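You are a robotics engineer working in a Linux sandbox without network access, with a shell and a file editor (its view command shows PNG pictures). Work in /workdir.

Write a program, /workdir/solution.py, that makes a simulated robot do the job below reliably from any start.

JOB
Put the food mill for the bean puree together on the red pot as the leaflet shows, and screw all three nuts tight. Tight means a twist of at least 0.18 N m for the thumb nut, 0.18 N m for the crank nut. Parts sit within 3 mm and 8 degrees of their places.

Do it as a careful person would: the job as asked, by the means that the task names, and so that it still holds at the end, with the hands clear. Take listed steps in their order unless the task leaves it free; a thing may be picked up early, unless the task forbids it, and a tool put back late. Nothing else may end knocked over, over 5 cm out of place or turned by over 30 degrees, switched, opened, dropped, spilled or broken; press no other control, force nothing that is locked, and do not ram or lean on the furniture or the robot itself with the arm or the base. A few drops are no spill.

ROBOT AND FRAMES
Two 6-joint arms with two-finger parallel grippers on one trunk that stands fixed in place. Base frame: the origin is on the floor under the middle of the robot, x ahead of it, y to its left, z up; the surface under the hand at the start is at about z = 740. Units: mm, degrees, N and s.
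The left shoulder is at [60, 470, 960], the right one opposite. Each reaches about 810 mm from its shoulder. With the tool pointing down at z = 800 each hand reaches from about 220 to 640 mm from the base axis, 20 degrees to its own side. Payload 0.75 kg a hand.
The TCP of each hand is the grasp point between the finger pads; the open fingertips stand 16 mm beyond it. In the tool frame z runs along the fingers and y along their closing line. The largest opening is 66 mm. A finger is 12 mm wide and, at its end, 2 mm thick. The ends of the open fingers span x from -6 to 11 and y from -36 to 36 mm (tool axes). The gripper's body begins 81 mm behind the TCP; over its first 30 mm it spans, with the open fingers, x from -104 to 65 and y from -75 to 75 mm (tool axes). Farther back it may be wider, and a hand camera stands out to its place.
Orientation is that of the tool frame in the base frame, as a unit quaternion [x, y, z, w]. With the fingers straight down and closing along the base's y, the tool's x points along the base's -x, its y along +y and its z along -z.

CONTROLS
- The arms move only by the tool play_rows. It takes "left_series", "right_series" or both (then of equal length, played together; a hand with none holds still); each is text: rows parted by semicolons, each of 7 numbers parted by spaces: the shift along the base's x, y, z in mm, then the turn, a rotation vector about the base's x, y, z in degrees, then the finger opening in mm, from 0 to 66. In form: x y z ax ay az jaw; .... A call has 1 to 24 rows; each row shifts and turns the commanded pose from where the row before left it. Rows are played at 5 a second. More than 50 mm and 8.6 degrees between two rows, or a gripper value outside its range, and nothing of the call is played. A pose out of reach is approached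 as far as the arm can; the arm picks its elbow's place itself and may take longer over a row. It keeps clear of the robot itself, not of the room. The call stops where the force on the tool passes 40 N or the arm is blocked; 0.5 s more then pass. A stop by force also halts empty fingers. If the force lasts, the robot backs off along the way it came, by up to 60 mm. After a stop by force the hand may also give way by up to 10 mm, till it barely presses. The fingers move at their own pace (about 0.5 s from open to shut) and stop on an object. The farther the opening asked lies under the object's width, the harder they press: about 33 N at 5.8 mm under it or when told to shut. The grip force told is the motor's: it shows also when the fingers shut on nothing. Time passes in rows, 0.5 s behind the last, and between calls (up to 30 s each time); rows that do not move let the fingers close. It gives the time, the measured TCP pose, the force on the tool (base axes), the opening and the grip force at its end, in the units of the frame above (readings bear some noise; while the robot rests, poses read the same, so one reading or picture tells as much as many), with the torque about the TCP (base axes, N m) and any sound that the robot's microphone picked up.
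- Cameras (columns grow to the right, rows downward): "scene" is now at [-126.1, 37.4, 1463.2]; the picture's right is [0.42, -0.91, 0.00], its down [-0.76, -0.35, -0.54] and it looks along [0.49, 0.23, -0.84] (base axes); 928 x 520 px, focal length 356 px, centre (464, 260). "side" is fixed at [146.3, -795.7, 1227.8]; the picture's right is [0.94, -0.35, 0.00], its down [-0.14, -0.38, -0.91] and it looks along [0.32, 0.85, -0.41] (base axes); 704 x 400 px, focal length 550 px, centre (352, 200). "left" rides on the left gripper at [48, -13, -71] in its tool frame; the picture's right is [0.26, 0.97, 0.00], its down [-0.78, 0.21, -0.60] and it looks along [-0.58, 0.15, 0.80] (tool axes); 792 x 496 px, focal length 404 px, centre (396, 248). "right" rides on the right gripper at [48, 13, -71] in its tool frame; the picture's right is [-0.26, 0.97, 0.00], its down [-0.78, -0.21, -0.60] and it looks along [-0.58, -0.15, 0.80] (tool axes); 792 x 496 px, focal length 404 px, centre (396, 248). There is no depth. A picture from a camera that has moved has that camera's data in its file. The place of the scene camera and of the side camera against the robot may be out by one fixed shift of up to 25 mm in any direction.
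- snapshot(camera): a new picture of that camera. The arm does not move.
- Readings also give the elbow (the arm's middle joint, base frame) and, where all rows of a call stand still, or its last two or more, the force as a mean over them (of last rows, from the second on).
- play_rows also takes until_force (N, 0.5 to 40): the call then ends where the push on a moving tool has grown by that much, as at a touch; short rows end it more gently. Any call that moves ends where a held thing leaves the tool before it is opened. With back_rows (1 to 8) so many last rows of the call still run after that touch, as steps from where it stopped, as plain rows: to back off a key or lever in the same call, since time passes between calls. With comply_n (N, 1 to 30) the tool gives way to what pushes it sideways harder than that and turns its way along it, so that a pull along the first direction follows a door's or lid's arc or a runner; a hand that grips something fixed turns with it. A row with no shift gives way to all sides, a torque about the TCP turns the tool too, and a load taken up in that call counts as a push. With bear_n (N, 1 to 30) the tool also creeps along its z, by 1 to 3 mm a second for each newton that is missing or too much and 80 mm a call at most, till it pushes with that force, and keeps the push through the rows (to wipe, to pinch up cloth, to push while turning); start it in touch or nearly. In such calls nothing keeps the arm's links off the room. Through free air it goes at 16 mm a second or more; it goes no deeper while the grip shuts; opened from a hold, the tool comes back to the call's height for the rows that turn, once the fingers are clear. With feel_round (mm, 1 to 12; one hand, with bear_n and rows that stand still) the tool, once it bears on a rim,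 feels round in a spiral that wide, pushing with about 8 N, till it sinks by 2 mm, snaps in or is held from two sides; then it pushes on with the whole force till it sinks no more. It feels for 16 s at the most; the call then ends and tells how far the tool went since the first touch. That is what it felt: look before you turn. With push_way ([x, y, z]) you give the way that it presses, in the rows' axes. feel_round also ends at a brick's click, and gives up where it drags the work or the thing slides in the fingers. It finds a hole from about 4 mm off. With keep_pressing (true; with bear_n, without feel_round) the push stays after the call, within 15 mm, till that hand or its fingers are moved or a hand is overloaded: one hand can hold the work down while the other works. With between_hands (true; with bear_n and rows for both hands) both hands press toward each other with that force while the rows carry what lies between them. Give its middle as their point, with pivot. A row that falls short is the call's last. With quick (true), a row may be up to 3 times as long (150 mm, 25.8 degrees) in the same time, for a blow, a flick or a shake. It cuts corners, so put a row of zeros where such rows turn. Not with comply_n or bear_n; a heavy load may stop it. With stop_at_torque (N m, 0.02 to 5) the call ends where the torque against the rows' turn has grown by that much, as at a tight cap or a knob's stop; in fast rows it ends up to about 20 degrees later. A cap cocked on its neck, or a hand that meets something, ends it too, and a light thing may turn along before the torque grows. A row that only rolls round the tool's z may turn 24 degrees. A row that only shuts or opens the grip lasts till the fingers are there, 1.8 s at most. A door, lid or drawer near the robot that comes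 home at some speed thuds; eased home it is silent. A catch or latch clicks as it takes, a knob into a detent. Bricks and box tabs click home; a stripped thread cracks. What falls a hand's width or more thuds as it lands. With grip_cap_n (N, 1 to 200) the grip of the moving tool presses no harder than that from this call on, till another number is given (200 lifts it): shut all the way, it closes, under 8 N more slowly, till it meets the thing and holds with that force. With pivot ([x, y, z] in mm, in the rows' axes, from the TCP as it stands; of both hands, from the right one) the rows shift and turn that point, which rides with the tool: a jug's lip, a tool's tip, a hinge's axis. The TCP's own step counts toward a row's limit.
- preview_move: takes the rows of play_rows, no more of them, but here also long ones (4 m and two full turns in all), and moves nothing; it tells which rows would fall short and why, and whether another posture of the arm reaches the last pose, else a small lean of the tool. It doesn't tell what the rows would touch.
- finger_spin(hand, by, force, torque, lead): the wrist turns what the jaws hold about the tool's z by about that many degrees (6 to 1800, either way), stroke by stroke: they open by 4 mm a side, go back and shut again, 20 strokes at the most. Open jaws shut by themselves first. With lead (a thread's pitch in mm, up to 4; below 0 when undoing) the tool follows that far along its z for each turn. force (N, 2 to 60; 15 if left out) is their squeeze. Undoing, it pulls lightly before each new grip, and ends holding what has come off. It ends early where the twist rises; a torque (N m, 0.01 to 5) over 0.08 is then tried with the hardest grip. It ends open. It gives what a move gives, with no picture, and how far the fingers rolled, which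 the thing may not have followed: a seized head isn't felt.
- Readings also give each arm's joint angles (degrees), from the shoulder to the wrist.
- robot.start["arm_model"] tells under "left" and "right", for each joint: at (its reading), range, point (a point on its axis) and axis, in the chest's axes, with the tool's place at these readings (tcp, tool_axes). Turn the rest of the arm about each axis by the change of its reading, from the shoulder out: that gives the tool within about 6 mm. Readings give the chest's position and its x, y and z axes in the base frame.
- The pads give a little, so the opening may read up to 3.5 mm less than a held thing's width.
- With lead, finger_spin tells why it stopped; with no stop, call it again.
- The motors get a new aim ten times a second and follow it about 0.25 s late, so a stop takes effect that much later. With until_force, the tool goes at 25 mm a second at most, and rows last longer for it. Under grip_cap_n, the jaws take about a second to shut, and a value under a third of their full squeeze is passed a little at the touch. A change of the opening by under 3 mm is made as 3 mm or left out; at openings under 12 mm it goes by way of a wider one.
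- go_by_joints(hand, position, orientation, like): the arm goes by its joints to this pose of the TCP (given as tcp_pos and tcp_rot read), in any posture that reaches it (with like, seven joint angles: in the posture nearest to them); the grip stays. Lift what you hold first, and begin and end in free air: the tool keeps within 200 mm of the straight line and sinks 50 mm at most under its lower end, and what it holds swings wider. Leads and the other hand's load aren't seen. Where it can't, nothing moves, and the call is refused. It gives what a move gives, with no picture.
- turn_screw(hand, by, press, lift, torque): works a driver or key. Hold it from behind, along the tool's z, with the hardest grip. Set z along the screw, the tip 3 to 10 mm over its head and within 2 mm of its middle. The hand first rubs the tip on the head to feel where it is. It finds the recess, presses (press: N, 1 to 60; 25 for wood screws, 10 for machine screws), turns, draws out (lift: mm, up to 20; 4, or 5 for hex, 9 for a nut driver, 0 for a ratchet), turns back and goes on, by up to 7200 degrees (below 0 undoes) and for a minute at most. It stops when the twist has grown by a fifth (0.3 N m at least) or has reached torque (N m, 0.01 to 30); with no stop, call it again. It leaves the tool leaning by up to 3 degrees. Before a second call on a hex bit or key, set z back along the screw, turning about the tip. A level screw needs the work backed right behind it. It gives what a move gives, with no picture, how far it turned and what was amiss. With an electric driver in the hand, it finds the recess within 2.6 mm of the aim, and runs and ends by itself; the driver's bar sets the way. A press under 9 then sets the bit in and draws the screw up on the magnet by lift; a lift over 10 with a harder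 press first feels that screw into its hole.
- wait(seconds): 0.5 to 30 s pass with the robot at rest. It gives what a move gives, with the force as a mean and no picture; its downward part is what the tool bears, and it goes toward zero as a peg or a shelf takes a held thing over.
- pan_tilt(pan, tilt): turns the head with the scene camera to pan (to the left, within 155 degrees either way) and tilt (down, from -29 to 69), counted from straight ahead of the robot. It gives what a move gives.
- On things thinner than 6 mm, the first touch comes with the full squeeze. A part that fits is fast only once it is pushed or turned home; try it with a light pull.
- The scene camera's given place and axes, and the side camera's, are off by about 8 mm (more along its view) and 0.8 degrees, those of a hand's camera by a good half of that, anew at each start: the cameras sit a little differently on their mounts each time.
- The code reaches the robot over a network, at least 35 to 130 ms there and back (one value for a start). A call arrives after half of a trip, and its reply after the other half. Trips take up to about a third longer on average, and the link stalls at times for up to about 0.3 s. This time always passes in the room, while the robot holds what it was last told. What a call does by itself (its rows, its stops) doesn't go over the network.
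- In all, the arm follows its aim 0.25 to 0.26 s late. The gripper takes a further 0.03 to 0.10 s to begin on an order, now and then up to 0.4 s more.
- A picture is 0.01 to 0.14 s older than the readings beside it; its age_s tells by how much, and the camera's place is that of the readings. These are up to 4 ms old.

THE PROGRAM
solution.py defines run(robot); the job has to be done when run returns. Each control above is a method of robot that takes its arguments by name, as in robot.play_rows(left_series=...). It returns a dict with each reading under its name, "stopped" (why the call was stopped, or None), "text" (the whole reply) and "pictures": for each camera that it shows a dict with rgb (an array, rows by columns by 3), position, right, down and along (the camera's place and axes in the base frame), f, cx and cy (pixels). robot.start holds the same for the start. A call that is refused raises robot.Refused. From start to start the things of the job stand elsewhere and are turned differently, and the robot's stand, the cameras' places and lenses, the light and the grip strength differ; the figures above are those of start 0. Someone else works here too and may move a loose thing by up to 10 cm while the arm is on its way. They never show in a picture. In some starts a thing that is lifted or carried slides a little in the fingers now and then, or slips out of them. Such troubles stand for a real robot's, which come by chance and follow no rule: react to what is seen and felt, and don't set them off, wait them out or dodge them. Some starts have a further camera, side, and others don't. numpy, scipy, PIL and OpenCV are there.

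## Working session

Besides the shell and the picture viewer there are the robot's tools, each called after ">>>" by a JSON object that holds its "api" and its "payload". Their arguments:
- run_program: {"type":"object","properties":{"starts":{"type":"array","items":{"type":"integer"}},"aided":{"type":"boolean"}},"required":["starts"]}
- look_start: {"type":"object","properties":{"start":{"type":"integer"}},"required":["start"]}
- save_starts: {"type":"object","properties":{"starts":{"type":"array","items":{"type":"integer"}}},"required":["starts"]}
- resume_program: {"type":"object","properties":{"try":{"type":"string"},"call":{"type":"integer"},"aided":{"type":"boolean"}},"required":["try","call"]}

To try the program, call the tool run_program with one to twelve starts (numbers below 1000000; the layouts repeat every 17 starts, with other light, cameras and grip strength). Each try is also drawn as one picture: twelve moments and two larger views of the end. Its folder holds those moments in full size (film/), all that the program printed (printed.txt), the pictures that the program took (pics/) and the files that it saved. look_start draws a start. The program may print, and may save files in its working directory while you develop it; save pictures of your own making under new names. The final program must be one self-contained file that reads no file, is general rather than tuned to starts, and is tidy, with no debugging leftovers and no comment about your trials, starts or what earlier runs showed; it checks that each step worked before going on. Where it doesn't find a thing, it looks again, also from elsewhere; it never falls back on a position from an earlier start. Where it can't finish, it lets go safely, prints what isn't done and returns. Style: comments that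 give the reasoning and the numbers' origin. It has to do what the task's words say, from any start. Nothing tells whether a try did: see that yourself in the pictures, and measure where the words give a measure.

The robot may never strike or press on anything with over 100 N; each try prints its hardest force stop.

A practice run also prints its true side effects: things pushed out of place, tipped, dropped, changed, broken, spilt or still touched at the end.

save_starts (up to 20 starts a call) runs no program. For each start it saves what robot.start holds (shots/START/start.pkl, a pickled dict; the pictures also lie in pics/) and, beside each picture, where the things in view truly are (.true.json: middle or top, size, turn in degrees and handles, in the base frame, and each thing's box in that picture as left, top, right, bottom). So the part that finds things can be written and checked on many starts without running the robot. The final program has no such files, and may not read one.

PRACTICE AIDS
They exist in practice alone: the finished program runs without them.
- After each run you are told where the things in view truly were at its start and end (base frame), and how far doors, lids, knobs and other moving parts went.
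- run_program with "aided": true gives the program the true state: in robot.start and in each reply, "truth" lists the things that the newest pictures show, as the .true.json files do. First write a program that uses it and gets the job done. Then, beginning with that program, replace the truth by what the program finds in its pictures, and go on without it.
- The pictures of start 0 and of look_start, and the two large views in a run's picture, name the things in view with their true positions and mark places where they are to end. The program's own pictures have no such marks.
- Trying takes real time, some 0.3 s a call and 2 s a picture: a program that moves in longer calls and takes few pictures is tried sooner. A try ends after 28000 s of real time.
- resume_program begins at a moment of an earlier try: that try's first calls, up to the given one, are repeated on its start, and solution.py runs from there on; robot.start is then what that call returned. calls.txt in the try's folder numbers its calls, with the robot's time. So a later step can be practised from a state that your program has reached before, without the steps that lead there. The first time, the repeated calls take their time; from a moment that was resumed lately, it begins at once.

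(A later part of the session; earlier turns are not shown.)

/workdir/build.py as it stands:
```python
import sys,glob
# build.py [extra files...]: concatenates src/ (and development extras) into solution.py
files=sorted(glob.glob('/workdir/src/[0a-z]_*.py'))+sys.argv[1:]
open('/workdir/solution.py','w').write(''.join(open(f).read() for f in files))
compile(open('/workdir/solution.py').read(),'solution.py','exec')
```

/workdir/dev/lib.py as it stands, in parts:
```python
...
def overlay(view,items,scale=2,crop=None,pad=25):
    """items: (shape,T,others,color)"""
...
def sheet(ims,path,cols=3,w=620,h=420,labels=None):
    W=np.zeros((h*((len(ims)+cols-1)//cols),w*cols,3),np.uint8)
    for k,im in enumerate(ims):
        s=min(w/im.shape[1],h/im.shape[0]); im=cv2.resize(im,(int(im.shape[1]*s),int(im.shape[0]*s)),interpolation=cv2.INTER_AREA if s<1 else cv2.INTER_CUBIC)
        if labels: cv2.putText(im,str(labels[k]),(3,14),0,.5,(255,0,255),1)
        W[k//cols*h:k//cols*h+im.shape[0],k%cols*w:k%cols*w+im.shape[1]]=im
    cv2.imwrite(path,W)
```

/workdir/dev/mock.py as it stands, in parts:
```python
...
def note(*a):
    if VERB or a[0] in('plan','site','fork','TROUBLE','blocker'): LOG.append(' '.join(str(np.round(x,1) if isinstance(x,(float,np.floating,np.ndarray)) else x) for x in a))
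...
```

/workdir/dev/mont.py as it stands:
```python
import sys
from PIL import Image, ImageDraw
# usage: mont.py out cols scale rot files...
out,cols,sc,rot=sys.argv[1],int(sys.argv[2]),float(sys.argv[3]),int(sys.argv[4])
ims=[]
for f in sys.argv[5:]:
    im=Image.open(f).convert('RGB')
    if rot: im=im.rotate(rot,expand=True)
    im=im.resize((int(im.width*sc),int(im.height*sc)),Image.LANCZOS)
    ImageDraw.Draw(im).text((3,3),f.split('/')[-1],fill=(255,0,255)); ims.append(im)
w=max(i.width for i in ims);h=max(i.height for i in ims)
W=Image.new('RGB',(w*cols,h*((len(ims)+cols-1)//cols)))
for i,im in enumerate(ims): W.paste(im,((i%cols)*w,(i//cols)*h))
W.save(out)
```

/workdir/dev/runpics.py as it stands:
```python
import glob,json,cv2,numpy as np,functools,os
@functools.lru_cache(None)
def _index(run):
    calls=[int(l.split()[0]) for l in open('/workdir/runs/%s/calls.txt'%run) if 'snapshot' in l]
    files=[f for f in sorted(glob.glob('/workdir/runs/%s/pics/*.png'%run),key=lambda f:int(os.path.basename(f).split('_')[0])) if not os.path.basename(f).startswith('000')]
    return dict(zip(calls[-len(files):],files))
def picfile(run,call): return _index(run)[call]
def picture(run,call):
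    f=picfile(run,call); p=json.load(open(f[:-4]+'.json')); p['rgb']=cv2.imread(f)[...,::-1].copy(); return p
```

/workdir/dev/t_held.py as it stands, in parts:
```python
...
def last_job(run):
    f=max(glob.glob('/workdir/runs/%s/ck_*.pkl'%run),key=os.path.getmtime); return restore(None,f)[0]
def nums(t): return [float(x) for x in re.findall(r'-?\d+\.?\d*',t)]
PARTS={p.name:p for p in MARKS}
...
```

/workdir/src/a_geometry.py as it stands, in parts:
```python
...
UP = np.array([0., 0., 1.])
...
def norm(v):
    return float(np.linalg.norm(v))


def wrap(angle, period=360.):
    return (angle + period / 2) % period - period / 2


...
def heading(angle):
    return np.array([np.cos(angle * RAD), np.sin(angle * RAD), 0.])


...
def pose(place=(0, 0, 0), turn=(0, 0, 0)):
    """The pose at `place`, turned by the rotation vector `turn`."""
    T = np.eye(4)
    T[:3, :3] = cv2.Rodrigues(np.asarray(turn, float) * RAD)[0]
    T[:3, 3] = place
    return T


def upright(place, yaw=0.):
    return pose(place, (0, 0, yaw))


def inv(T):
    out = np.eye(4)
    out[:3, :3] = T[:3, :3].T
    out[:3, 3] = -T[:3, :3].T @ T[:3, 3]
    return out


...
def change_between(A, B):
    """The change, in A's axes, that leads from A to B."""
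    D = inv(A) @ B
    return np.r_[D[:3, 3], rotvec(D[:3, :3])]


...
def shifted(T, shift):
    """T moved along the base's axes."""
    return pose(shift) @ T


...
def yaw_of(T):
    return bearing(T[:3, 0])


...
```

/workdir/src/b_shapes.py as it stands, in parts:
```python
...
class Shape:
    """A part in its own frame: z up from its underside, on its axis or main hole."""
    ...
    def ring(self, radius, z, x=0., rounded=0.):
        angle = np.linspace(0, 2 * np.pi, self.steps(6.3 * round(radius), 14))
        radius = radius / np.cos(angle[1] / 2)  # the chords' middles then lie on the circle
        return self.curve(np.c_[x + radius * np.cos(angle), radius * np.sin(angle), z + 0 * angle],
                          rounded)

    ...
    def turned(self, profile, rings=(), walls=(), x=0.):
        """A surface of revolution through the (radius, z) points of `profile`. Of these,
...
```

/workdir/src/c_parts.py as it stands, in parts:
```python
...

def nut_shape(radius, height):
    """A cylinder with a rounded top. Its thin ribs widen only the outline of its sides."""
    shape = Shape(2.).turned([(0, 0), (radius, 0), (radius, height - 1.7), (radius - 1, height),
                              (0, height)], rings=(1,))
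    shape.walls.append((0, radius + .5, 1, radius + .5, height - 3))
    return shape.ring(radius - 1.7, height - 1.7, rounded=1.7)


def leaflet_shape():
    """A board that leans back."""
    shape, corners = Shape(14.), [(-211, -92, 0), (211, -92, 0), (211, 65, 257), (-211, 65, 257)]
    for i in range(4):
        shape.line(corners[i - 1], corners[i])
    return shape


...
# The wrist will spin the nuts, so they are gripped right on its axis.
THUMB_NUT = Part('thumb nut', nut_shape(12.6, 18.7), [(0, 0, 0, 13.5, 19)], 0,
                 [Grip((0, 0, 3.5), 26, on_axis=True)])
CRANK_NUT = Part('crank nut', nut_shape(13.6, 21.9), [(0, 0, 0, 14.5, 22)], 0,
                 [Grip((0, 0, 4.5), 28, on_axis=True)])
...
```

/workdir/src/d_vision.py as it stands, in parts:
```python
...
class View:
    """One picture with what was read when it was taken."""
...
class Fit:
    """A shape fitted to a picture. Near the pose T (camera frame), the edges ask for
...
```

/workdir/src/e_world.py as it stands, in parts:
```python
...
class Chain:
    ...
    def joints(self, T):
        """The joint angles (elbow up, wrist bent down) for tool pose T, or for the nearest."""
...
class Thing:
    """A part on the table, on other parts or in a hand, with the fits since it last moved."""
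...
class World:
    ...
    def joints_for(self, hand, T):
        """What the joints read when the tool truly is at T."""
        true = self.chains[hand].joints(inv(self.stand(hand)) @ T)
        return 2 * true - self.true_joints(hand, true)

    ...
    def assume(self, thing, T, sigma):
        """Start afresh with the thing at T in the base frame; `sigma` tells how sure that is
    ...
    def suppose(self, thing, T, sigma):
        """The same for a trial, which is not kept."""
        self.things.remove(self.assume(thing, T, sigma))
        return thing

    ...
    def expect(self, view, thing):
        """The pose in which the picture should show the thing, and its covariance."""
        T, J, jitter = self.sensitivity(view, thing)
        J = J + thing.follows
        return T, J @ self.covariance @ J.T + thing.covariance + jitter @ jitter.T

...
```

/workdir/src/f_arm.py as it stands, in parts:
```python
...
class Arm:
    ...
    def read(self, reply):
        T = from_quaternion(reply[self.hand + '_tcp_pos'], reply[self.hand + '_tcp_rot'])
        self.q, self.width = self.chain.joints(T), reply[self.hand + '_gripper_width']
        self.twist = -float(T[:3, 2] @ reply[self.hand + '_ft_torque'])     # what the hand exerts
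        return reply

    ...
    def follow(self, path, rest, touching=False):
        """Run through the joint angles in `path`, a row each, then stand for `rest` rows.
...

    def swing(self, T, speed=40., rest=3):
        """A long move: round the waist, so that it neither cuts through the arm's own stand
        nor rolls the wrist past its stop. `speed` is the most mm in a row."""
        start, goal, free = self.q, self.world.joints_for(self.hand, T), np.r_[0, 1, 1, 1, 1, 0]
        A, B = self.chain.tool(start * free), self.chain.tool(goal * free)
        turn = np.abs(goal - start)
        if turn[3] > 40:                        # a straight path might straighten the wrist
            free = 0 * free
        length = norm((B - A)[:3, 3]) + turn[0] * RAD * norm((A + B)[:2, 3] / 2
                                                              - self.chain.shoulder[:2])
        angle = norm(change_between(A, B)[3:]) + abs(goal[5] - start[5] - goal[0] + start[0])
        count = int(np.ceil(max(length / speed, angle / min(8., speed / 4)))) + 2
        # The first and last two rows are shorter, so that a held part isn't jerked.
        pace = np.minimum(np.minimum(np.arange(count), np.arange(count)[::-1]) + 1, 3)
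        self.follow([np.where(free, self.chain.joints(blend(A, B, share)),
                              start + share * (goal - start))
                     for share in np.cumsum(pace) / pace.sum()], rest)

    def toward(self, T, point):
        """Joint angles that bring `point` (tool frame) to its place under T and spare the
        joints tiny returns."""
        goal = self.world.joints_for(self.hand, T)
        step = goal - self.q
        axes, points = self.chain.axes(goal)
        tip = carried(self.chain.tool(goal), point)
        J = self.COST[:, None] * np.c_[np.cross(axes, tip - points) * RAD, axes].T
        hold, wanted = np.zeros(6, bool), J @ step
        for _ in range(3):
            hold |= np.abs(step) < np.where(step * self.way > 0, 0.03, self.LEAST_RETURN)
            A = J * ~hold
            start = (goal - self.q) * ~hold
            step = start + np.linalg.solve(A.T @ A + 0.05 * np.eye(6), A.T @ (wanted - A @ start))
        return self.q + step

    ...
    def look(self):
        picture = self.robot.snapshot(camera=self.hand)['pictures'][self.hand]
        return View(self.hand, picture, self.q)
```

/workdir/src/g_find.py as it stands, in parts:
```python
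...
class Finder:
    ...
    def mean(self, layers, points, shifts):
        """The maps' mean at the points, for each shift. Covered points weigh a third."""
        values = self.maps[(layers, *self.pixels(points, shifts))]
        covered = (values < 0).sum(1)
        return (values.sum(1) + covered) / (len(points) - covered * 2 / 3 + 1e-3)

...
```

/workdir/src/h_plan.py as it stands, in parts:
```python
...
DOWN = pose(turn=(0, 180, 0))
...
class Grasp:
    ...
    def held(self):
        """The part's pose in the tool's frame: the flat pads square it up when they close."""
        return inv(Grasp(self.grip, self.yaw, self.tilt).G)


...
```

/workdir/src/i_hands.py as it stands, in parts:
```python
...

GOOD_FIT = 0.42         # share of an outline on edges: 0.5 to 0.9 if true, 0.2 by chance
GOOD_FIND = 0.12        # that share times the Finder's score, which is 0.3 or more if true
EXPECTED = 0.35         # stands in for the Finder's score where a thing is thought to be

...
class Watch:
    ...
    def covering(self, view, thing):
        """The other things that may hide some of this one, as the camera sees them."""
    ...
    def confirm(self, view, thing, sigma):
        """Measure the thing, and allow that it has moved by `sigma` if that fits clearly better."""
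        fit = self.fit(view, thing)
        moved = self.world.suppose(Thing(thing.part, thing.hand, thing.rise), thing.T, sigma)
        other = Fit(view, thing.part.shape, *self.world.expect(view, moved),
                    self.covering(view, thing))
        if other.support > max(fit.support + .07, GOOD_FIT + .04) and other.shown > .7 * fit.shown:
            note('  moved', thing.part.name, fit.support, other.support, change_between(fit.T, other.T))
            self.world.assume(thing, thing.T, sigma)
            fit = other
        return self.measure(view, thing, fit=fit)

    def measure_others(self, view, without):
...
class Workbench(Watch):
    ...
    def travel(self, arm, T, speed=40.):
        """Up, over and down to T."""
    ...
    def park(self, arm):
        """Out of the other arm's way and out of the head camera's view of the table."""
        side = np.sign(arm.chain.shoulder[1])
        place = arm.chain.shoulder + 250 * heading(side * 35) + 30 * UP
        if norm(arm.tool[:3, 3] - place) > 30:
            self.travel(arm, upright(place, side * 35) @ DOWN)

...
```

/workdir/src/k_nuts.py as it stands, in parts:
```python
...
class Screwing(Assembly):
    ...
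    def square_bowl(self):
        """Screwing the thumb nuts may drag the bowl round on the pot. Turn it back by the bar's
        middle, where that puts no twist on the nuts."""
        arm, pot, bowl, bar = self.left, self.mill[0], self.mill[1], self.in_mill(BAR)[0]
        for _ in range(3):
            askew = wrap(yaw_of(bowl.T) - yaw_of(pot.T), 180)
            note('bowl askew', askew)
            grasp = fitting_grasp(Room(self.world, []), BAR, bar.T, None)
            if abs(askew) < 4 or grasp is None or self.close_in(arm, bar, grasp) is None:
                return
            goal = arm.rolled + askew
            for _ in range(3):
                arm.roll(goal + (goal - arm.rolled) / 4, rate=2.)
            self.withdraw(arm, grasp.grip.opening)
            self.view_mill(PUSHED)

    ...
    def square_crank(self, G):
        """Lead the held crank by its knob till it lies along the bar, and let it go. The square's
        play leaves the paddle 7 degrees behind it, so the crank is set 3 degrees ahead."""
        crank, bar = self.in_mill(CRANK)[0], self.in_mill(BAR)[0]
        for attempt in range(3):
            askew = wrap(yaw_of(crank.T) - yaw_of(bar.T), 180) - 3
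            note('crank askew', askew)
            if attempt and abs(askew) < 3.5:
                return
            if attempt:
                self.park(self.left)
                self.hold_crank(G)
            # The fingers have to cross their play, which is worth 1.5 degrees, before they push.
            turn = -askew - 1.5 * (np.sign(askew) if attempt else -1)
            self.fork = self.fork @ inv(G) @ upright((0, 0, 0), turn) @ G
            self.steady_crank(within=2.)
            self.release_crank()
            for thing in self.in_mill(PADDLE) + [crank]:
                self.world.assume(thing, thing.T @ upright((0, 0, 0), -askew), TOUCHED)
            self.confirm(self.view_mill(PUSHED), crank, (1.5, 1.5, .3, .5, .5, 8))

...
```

```bash
cd /workdir; python dev/t_held.py "thumb nut" 023_start8 | cut -c1-110; grep "thumb nut" runs/023_start8/truth.txt | awk '$1>=462 && $1<=482' | cut -c1-90 | grep -v "864.0\] yaw.*85[45]" | awk 'NR%2'; python dev/t_held.py nut 023_start0 023_start10 023_start12 023_start8 | awk '/sup/{n++; s+=$3} END{print n,s/n}';  python dev/t_held.py "thumb nut" 023_start8 >/dev/null
```

```text
023_start8 thumb nut
   351 sup 0.72 shown 0.54 shift [0.3 0.1 0.3] turn [-0.1  2.2 -0. ]
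   354 sup 0.63 shown 0.51 shift [ 0.2 -0.  -0.1] turn [ 0.1  0.2 -0. ]
   356 sup 0.79 shown 0.56 shift [-0.2  0.   0.2] turn [ 0.2 -0.  -0. ]
   360 sup 0.76 shown 0.56 shift [ 0.1  0.  -0. ] turn [-0.1  0.1  0. ]
   366 sup 0.78 shown 0.54 shift [ 0.3 -0.  -0.7] turn [0.  0.9 0. ]
023_start8 thumb nut
   442 sup 0.72 shown 0.61 shift [1.9 0.  0.2] turn [ 0.2  0.6 -0.2]
   446 sup 0.79 shown 0.61 shift [-0.  -0.  -0.2] turn [-0.1 -0.6  0.1]
023_start8 thumb nut
   467 MOVED 0.67>0.77 sup 0.77 shown 0.56 shift [0.8 0.6 1.9] turn [-3.  12.   0.1]
   469 sup 0.63 shown 0.58 shift [ 0.1  0.1 -0.8] turn [ 0.3 -2.6 -0.2]
   471 sup 0.76 shown 0.58 shift [-0.2 -0.1  0.1] turn [ 0.4 -0.3 -0.2]
   474 sup 0.76 shown 0.56 shift [ 0.1 -0.  -0.1] turn [ 0.2  0.3 -0.1]
   479 MOVED 0.72>0.79 sup 0.79 shown 0.55 shift [ 0.3 -0.5 -0.6] turn [ 3.1  1.5 -1.2]
462 thumb nut [586.0, 370.0, 749.0] yaw -144.0 tilt 0 [740.0, 759.0]
464 thumb nut [586.0, 370.0, 749.0] yaw -144.0 tilt 0 [740.0, 759.0]
466 thumb nut [587.0, 370.0, 907.0] yaw -144.0 tilt 1 [897.0, 917.0]
468 thumb nut [417.0, 98.0, 912.0] yaw -43.0 tilt 1 [902.0, 921.0]
470 thumb nut [413.0, 119.0, 898.0] yaw -43.0 tilt 1 [889.0, 908.0]
472 thumb nut [413.0, 122.0, 898.0] yaw -44.0 tilt 1 [888.0, 908.0]
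474 thumb nut [413.0, 122.0, 881.0] yaw -43.0 tilt 1 [872.0, 891.0]
476 thumb nut [413.0, 122.0, 879.0] yaw -43.0 tilt 1 [869.0, 889.0]
478 thumb nut [413.0, 120.0, 870.0] yaw -44.0 tilt 0 [861.0, 880.0]
480 thumb nut [413.0, 120.0, 870.0] yaw 54.0 tilt 0 [860.0, 879.0]
482 thumb nut [413.0, 120.0, 870.0] yaw 10.0 tilt 0 [860.0, 879.0]
86 0.755465
```

```bash
cd /workdir; cat > /tmp/nutcal.py <<'E'
__name__='x'
exec(open('/workdir/dev/t_held.py').read())
data={'thumb nut':[],'crank nut':[]}
for run in ('023_start0','023_start10','023_start12','023_start8'):
    job=last_job(run); cam={int(l.split()[0]):l.split()[1] for l in open('/workdir/runs/%s/fits.txt'%run)}
    for l in open('/workdir/runs/%s/notes.txt'%run):
        m=re.match(r'\[(\d+) \d+s\] (.*)',l)
        if not m: continue
        call,t=int(m[1]),m[2]
        if t.startswith('gripped'): name=re.match(r'gripped ([a-z ]+) ',t)[1]; width=nums(t)[0]; T=None; k=0
        if 'in hand was' in t and name in data and call in cam:
            arm=getattr(job,cam[call]); v=nums(t); arm.width=width; k+=1
            if T is None: T=inv(pose(turn=v[3:]))@inv(DOWN); T[:3,3]=-T[:3,:3]@v[:3]
            if k>2: continue
            arm.look=lambda:View(arm.hand,picture(run,call),arm.q); view=job.look(arm)
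            h=job.world.suppose(Thing(PARTS[name],arm.hand),T,(1.5,.5,1,.5,.7,1))
            data[name].append((view,*job.world.expect(view,h)))
def mk(r,h,f,w):
    s=Shape(2.).turned([(0,0),(r,0),(r,h-f),(r-.6*f,h),(0,h)],rings=(1,)); s.walls.append((0,r+w,1,r+w,h-3)); return s.ring(r-f,h-f,rounded=f)
for name,x in (('thumb nut',[12.6,18.7,1.7,.5]),('crank nut',[13.6,21.9,1.7,.5])):
    def score(x): s=mk(*x); return np.mean([Fit(v,s,T,C).support for v,T,C in data[name]])
    best=score(x); print(name,len(data[name]),best)
    for step in (.4,.4,.2,.2):
        for i in range(4):
            for d in (step,-step):
                y=list(x); y[i]+=d; sc=score(y)
                if sc>best: best,x=sc,y; break
        print(np.round(x,2),round(best,3),flush=True)
    s=mk(*x); sheet([overlay(v,[(s,Fit(v,s,T,C).T)],3,True,8) for v,T,C in data[name][:16:2]],'/tmp/%s.png'%name[0],4,340,400)
E
python /tmp/nutcal.py
```

```text
thumb nut 26 0.7248936215831903
[13.  18.7  2.1  0.5] 0.742
[12.6 18.3  2.5  0.5] 0.764
[12.8 18.5  2.7  0.3] 0.772
[12.8 18.5  2.9  0.3] 0.781
crank nut 18 0.7211318193708278
[14.  21.9  1.7  0.5] 0.724
[14.  21.9  1.7  0.5] 0.724
[14.  21.9  1.7  0.5] 0.724
[14.  21.9  1.7  0.5] 0.724
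```

```bash
cd /workdir; python dev/mont.py /tmp/a.png 1 1 0 /tmp/t.png /tmp/c.png
```

```text
(no output)
```

```bash
sleep 1; ls -la /tmp/a.png
```

```text
-rw-r--r-- 1 agent agent 1781094 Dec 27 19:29 /tmp/a.png
```

View /tmp/a.png

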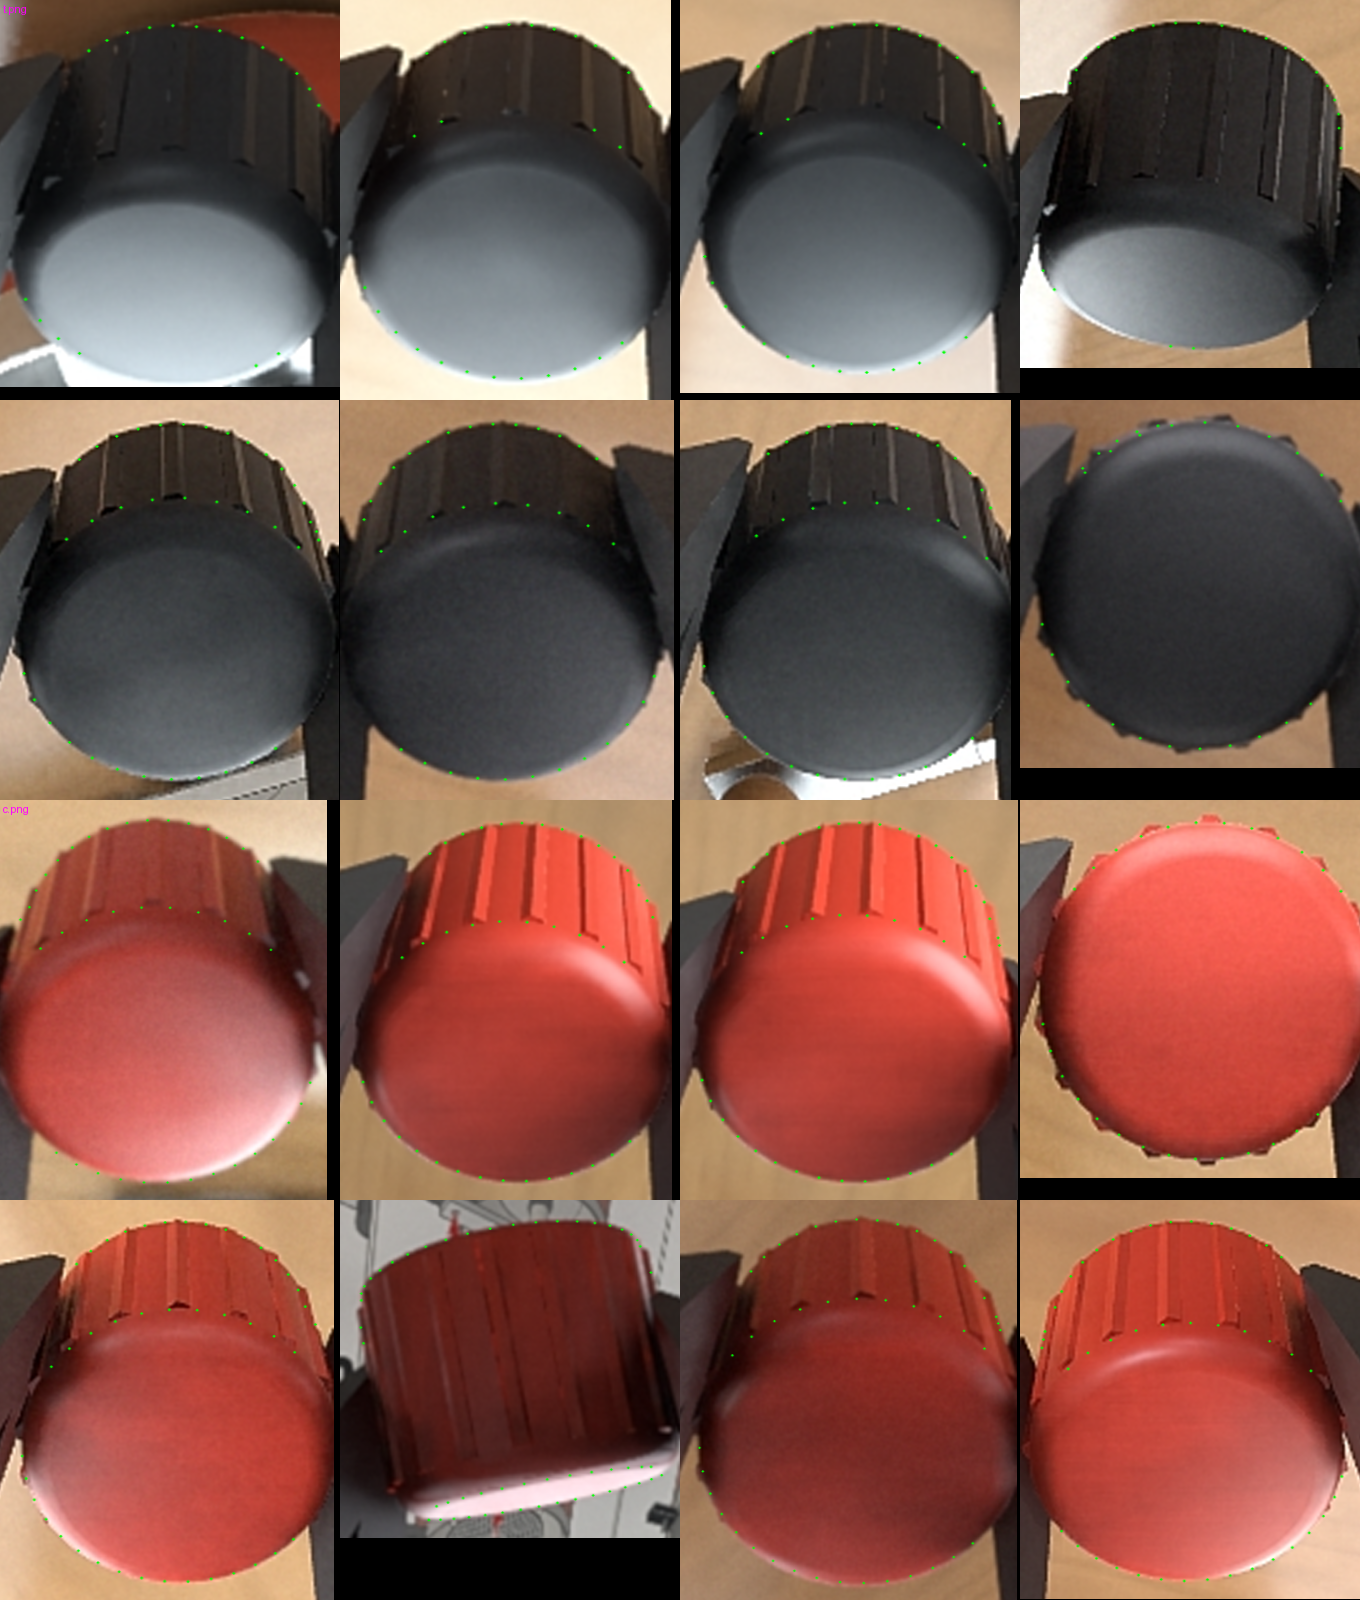

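```bash
cd /workdir; python - <<'E'
s=open('/tmp/nutcal.py').read()
a=s.index("    s=Shape(2.)"); b=s.index("for name,x in")
s=s[:a]+"    return Shape(2.).turned([(0,0),(r,0),(r+w,h-f-1),(r-.7*f,h),(0,h)],rings=(1,),walls=(1,)).ring(r-f,h-f,rounded=f)\n"+s[b:]
s=s.replace("[12.6,18.7,1.7,.5]","[12.8,18.7,2.5,.7]").replace("[13.6,21.9,1.7,.5]","[13.8,21.9,2.5,.7]").replace("for i in range(4)","for i in range(3)").replace("(.4,.4,.2,.2)","(.4,.2,.2,.1)")
open('/tmp/nutcal.py','w').write(s)
E
python /tmp/nutcal.py
```

```text
thumb nut 26 0.8354456379157807
[12.8 18.3  2.9  0.7] 0.846
[13.  18.3  3.1  0.7] 0.855
[13.2 18.5  3.3  0.7] 0.857
[13.2 18.6  3.3  0.7] 0.858
crank nut 18 0.8097977203854163
[13.8 21.5  2.9  0.7] 0.831
[14.  21.3  3.1  0.7] 0.839
[14.2 21.1  3.3  0.7] 0.845
[14.3 21.2  3.4  0.7] 0.847
```

```bash
cd /workdir; python - <<'E'
p='src/c_parts.py'; s=open(p).read()
a=s.index("def nut_shape"); b=s.index("def leaflet_shape")
s=s[:a]+'''def nut_shape(radius, height):
    """A cylinder with a rounded top. Its thin ribs widen it, but not at its lower edge."""
    return Shape(2.).turned([(0, 0), (radius, 0), (radius + .7, height - 4), (radius - 2.1, height),
                             (0, height)], rings=(1,), walls=(1,)).ring(radius - 3, height - 3,
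                                                                        rounded=3)


'''+s[b:]
s=s.replace("nut_shape(12.6, 18.7)","nut_shape(13, 18.5)").replace("nut_shape(13.6, 21.9)","nut_shape(14, 21.5)")
open(p,'w').write(s)
E
python dev/t_held.py . 023_start0 023_start10 023_start12 023_start8 > /tmp/held.txt; awk '/start/{h=$0;next} /MOVED|TROUB/ || ($3<0.55) {print h,$0}' /tmp/held.txt | cut -c1-130; python - <<'E'
import re,numpy as np,collections
d=collections.defaultdict(list)
for l in open('/tmp/held.txt'):
    if 'start' in l: n=l.split(' ',1)[1].strip(); first=True; continue
    v=[float(x) for x in re.findall(r'-?\d+\.?\d*',l.split('sup')[1])]; d[n,first].append(v); first=False
np.set_printoptions(precision=2,suppress=True)
for k in sorted(d): a=np.array(d[k]); print(k,len(a),'sup',a[:,0].mean().round(2),a[:,0].min(),'mean',a[:,2:].mean(0),'sd',a[:,2:].std(0))
E
```

```text
023_start0 mill bowl    42 sup 0.53 shown 0.28 shift [0.4 0.5 0.7] turn [-0.3  0.1  0.2]
023_start0 crank    539 MOVED 0.43>0.75 sup 0.75 shown 0.88 shift [-0.2  0.7  3.1] turn [-8.1 -0.3 -0.2]
023_start10 paddle    204 MOVED 0.61>0.69 sup 0.69 shown 0.47 shift [ 1.7 -0.1  1.1] turn [-0.   0.6 -5.7]
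023_start10 crank    523 MOVED 0.72>0.83 sup 0.83 shown 0.79 shift [-4.6  0.7  2.3] turn [ 3.1 -1.8  2.5]
023_start10 crank    542 MOVED 0.53>0.72 sup 0.72 shown 0.75 shift [-0.8  0.9  3.5] turn [-7.6 -0.7  0.2]
023_start8 thumb nut    467 MOVED 0.81>0.88 sup 0.88 shown 0.46 shift [-0.4  0.5  1.3] turn [-3.   1.1  0.2]
('bridge bar', False) 21 sup 0.85 0.75 mean [-0.01  0.04 -0.05 -0.04 -0.26  0.02] sd [0.2  0.06 0.29 0.11 0.58 0.11]
('bridge bar', True) 5 sup 0.88 0.85 mean [ 0.08 -0.12  0.54  0.06  0.14  0.  ] sd [0.62 0.16 0.6  0.05 0.38 0.11]
('crank', False) 20 sup 0.73 0.61 mean [-0.13  0.01  0.03  0.14 -0.07  0.14] sd [1.13 0.19 0.62 0.75 0.57 0.55]
('crank', True) 8 sup 0.78 0.72 mean [-0.4   0.05  0.65 -1.8  -0.33 -0.1 ] sd [0.34 0.44 1.85 3.5  0.25 0.19]
('crank nut', False) 26 sup 0.84 0.73 mean [ 0.02  0.02  0.01 -0.09 -0.05  0.01] sd [0.17 0.06 0.28 0.17 0.47 0.04]
('crank nut', True) 9 sup 0.84 0.74 mean [-0.21  0.   -0.16 -0.07 -0.   -0.03] sd [0.45 0.11 0.81 0.28 0.93 0.09]
('mill bowl', False) 16 sup 0.63 0.57 mean [ 0.32  0.09  0.01 -0.05  0.18  0.05] sd [0.61 0.13 0.24 0.11 0.43 0.09]
('mill bowl', True) 4 sup 0.59 0.53 mean [ 1.35  0.    0.45  0.07  0.68 -0.07] sd [0.9  0.51 0.69 0.3  0.52 0.27]
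('paddle', False) 20 sup 0.69 0.63 mean [ 0.05 -0.04  0.01  0.03 -0.05 -0.  ] sd [0.53 0.2  0.31 0.23 0.51 0.24]
('paddle', True) 8 sup 0.64 0.61 mean [ 0.07  0.04  0.15 -0.11  0.04 -1.  ] sd [0.94 0.27 0.61 0.23 0.54 1.83]
('sieve disc', False) 24 sup 0.88 0.71 mean [ 0.    0.    0.01 -0.04 -0.31 -0.01] sd [0.13 0.04 0.12 0.16 1.46 0.11]
('sieve disc', True) 12 sup 0.85 0.77 mean [-0.03 -0.06  0.03  0.   -0.2  -0.08] sd [0.46 0.06 0.28 0.28 0.34 0.17]
('spacer bush', False) 18 sup 0.74 0.56 mean [ 0.01  0.01  0.03 -0.01  0.07  0.01] sd [0.18 0.16 0.12 0.24 0.34 0.03]
('spacer bush', True) 6 sup 0.89 0.8 mean [-0.05  0.07 -0.3  -0.07  0.1   0.03] sd [0.56 0.11 0.35 0.29 0.26 0.07]
('thumb nut', False) 38 sup 0.89 0.72 mean [ 0.04 -0.03 -0.1   0.02 -0.04 -0.  ] sd [0.23 0.07 0.3  0.16 0.32 0.04]
('thumb nut', True) 13 sup 0.88 0.8 mean [-0.28  0.07 -0.08 -0.25 -0.12  0.03] sd [0.54 0.15 0.6  0.8  0.58 0.07]
```

```bash
cd /workdir; grep -A5 "sieve" /tmp/held.txt | awk '/start/{h=$0;next} {print h,$0}' | grep "sieve" | grep "turn \[.*[2-9]\.[0-9]" | cut -c1-130; grep "sieve disc" runs/023_start*/truth.txt | awk '$9>=3 || $10>=3' | grep -v "tilt [012] " | cut -c1-110 | head -20
```

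```text
023_start8 sieve disc    165 sup 0.82 shown 0.46 shift [-0.6 -0.1  0.5] turn [ 0.2 -7.3 -0.5]
runs/023_start0/truth.txt:128 sieve disc [549.0, 363.0, 896.0] yaw 85.0 tilt 3 [881.0, 910.0]
runs/023_start8/truth.txt:162 sieve disc [624.0, 255.0, 854.0] yaw -72.0 tilt 14 [826.0, 881.0]
runs/023_start8/truth.txt:163 sieve disc [571.0, 512.0, 899.0] yaw -86.0 tilt 8 [880.0, 917.0]
runs/023_start8/truth.txt:164 sieve disc [570.0, 514.0, 771.0] yaw -86.0 tilt 8 [753.0, 789.0]
runs/023_start8/truth.txt:165 sieve disc [570.0, 514.0, 771.0] yaw -86.0 tilt 8 [753.0, 789.0]
```

```bash
cd /workdir; grep "paddle" runs/023_start10/truth.txt | awk '$1>=178 && $1<=183' | cut -c1-100; sed -n '178,183p' runs/023_start10/calls.txt; grep -l "left the tool" runs/*/notes.txt runs/*/printed.txt; grep -h "SOUND" runs/*/notes.txt | cut -c1-150 | sort | uniq | head
```

```text
178 mill paddle [552.0, 364.0, 792.0] yaw 61.0 tilt 0 [740.0, 844.0]
179 mill paddle [553.0, 364.0, 792.0] yaw 61.0 tilt 0 [740.0, 845.0]
180 mill paddle [566.0, 374.0, 792.0] yaw 47.0 tilt 0 [740.0, 844.0]
181 mill paddle [566.0, 374.0, 792.0] yaw 47.0 tilt 0 [740.0, 844.0]
182 mill paddle [566.0, 374.0, 792.0] yaw 47.0 tilt 0 [740.0, 844.0]
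183 mill paddle [566.0, 374.0, 792.0] yaw 47.0 tilt 0 [740.0, 844.0]
178 403.2 s play_rows
179 404.2 s play_rows
180 407.1 s play_rows
181 408.1 s play_rows
182 409.4 s play_rows
183 414.3 s play_rows
runs/020_start13/notes.txt
runs/021_start10/notes.txt
runs/021_start13/notes.txt
runs/023_start10/notes.txt
runs/016_start9/printed.txt
runs/020_start13/printed.txt
runs/023_start10/printed.txt
```

```bash
cd /workdir; for r in 020_start13 021_start10 021_start13; do echo $r; grep -B4 "left the tool" runs/$r/notes.txt | cut -c1-150 | head -6; done; grep -B3 "left the tool" runs/016_start9/printed.txt | cut -c1-160 | head; ls runs | tr '\n' ' '
```

```text
020_start13
[27 82s] plan mill bowl ('left', 180, 0, 0, False)
[34 96s] found mill bowl worth 0.26 [555.16 522.7  746.27] 91.69 [563.7  518.76 746.42]
[34 96s] plan mill bowl ('left', 180, 0, 0, False)
[42 110s] gripped mill bowl 2.2 [0.05 0.   0.34]
[43 112s] STOPPED stopped in row 9 (left hand): the held thing left the tool; the commanded pose is now the measured one
021_start10
[67 150s] gripped mill bowl 5.1 [ 0.84 -0.    0.99]
[67 150s] force 20.1 ([525.0, 466.0, 790.0], 79.0, 0, [740.0, 840.0])
[69 153s] up20 5.6 ([524.0, 465.0, 795.0], 78.0, 5, [733.0, 858.0]) [0.3, -0.8, -7.3] [-0.26, -0.06, 0.05]
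[71 155s] up45 6.5 ([525.0, 460.0, 817.0], 78.0, 9, [743.0, 891.0])
[72 157s] STOPPED stopped in row 7 (left hand): the held thing left the tool; the commanded pose is now the measured one
[72 157s] TROUBLE the left arm was stopped: stopped in row 7 (left hand): the held thing left the tool; the commanded pose is now the measured one
021_start13
[89 188s] gripped mill bowl 2.5 [-0.82 -0.   -0.64]
[89 188s] force 33.3 ([575.0, 483.0, 790.0], 77.0, 0, [740.0, 840.0])
[91 191s] up20 2.8 ([570.0, 484.0, 796.0], 78.0, 6, [735.0, 857.0]) [-0.2, -0.3, -7.9] [0.02, 0.13, -0.03]
[93 193s] up45 3.8 ([565.0, 487.0, 807.0], 78.0, 18, [724.0, 889.0])
[94 195s] STOPPED stopped in row 5 (left hand): the held thing left the tool; the commanded pose is now the measured one
[94 195s] TROUBLE the left arm was stopped: stopped in row 5 (left hand): the held thing left the tool; the commanded pose is now the measured one
      truth thumb nut [436.0, 371.0, 865.0] yaw -79.0 tilt 0 [855.0, 874.0] {}
      truth thumb nut [289.0, 8.0, 749.0] yaw 93.0 tilt 0 [740.0, 759.0] {}
[310 633s] shut None [-1.95 -0.02  1.02] lean 0.5 q5 -165.4 tq [-0.08, 0.16, -0.01] F [3.0, -2.4, 0.2] w 25.2 9.7 
[311 637s] fwd 6.32 stopped in row 9 (left hand): the held thing left the tool; the commanded pose is now the measured one [-5.09 14.25  2.01] lean 2.2 q5 22.2 
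--
      truth mill bowl [456.0, 265.0, 817.0] yaw 96.0 tilt 0 [767.0, 867.0] {}
      truth thumb nut [444.0, 377.0, 864.0] yaw 176.0 tilt 0 [855.0, 874.0] {}
      truth thumb nut [289.0, 8.0, 749.0] yaw 93.0 tilt 0 [740.0, 759.0] {}
[320 650s] tight 0.30 stopped in row 12 (left hand): the held thing left the tool; the commanded pose is now the measured one [-3.38 26.48 -1.57] lean 0.7 q5 -1
002_start6 003_start0 005_start14 006_start4 006_start6 007_start14 008_start0 009_start0 010_start9 011_start9 012_start9 013_start9 014_start9 015_start9 016_start9 017_start9 018_start0 018_start1 018_start10 018_start11 018_start2 018_start3 018_start4 018_start5 018_start6 018_start7 018_start8 018_start9 019_start10 019_start13 019_start3 019_start9 020_start10 020_start13 020_start3 020_start9 021_start10 021_start13 021_start3 021_start9 022_start3 023_start0 023_start10 023_start12 023_start8 
```

```bash
cd /workdir; python - <<'E'
p='src/f_arm.py'; s=open(p).read()
a=s.index("    def swing("); b=s.index("    def toward(")
s=s[:a]+'''    def swing(self, T, speed=40., rest=3):
        """A long move, with all joints turning evenly: so it neither cuts through the arm's own
        stand nor straightens the wrist or rolls it past its stop. Where the tool would dip on
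        the way, it is raised. `speed` is the most mm in a row."""
        start, goal = self.q, self.world.joints_for(self.hand, T)
        poses = [self.chain.tool(q) for q in np.linspace(start, goal, 9)]
        steps = np.array([change_between(A, B) for A, B in zip(poses, poses[1:])])
        length, angle = (np.linalg.norm(part, axis=1).sum() for part in np.hsplit(steps, 2))
        count = int(np.ceil(max(length / speed, angle / min(8., speed / 4)))) + 2
        # The first and last two rows are shorter, so that a held part isn't jerked.
        pace, path = np.minimum(np.minimum(np.arange(count), np.arange(count)[::-1]) + 1, 3), []
        for share in np.cumsum(pace) / pace.sum():
            q = start + share * (goal - start)
            tool = self.chain.tool(q)
            dip = (poses[0] + share * (poses[-1] - poses[0]) - tool)[2, 3]
            path.append(self.chain.joints(shifted(tool, UP * dip)) if dip > .5 else q)
        self.follow(path, rest)

'''+s[b:]
open(p,'w').write(s)

p='src/i_hands.py'; s=open(p).read()
s=s.replace("""        fit = self.fit(view, thing)
        moved = self.world.suppose(Thing(thing.part, thing.hand, thing.rise), thing.T, sigma)
        other = Fit(view, thing.part.shape, *self.world.expect(view, moved),
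                    self.covering(view, thing))
        if other.support > max(fit.support + .07, GOOD_FIT + .04) and other.shown > .7 * fit.shown:
            note('  moved', thing.part.name, fit.support, other.support, change_between(fit.T, other.T))
            self.world.assume(thing, thing.T, sigma)
            fit = other
""","""        fit = self.fit(view, thing)
        if fit.support < SURE_FIT:
            moved = self.world.suppose(Thing(thing.part, thing.hand, thing.rise), thing.T, sigma)
            other = Fit(view, thing.part.shape, *self.world.expect(view, moved),
                        self.covering(view, thing))
            if other.support > max(fit.support, GOOD_FIT) + .06 and other.shown > .7 * fit.shown:
                note('  moved', thing.part.name, fit.support, other.support, change_between(fit.T, other.T))
                self.world.assume(thing, thing.T, sigma)
                fit = other
""")
s=s.replace("""GOOD_FIT = 0.42         # share of an outline on edges: 0.5 to 0.9 if true, 0.2 by chance
""","""GOOD_FIT = 0.42         # share of an outline on edges: 0.5 to 0.9 if true, 0.2 by chance
SURE_FIT = 0.75         # an outline that is two pixels off stays under this
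""")
s=s.replace("""        side = np.sign(arm.chain.shoulder[1])
        place = arm.chain.shoulder + 250 * heading(side * 35) + 30 * UP
        if norm(arm.tool[:3, 3] - place) > 30:
            self.travel(arm, upright(place, side * 35) @ DOWN)""","""        angle = 35 if arm is self.left else -10                # the table ends farther to the left
        place = arm.chain.shoulder + 250 * heading(angle) + 30 * UP
        if norm(arm.tool[:3, 3] - place) > 30:
            self.travel(arm, upright(place, angle) @ DOWN)""")
open(p,'w').write(s)

p='src/k_nuts.py'; s=open(p).read()
s=s.replace("if abs(askew) < 4 or grasp is None","if abs(askew) < 2.5 or grasp is None")
s=s.replace("leaves the paddle 7 degrees behind it, so the crank is set 3 degrees ahead.","leaves the paddle 7 degrees behind it, so the crank is set half as far ahead.")
s=s.replace("askew = wrap(yaw_of(crank.T) - yaw_of(bar.T), 180) - 3\n","askew = wrap(yaw_of(crank.T) - yaw_of(bar.T), 180) - 3.5\n")
s=s.replace("if attempt and abs(askew) < 3.5:","if attempt and abs(askew) < 2.7:")
open(p,'w').write(s)
E
python build.py dev/hooks.py; (Q=1 timeout 300 python dev/mock.py 8 > /tmp/m0.txt 2>&1 &); Q=1 timeout 300 python dev/mock.py 12 > /tmp/m12.txt 2>&1; sleep 10; cat /tmp/m0.txt /tmp/m12.txt
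```

```text
The mill is together and tight.
=== 8 calls 654 rows 4094 pics 177 cpu 90
site pot at [591. 230.] -87.0 to [388. 228.] -87.0 ['bridge bar']
blocker bridge bar
site pot at [591. 230.] -87.0 to [388. 228.] -87.0 []
site pot at [388. 228.] -87.0 to [388. 228.] -87.0 []
blocker spacer bush
fork 20.9 [391.6 158.4 891.8] [-0.   0.9 -0.3]
   !! hands close 2.7 (call 574)
The mill is together and tight.
=== 12 calls 644 rows 4093 pics 169 cpu 142
site pot at [532. 190.] -88.0 to [484. 204.] -118.0 []
site pot at [484. 204.] -118.0 to [484. 204.] -118.0 []
   !! left limit [ 46.   6. 111.   0.  63. 174.] 0.0 (call 434)
   !! left limit [ 45.   5. 113.   1.  63. 173.] 0.0 (call 436)
fork 24.6 [451.9 142.2 891.7] [ 0.2  0.9 -0.3]
   !! hands close 1.3 (call 582)
```

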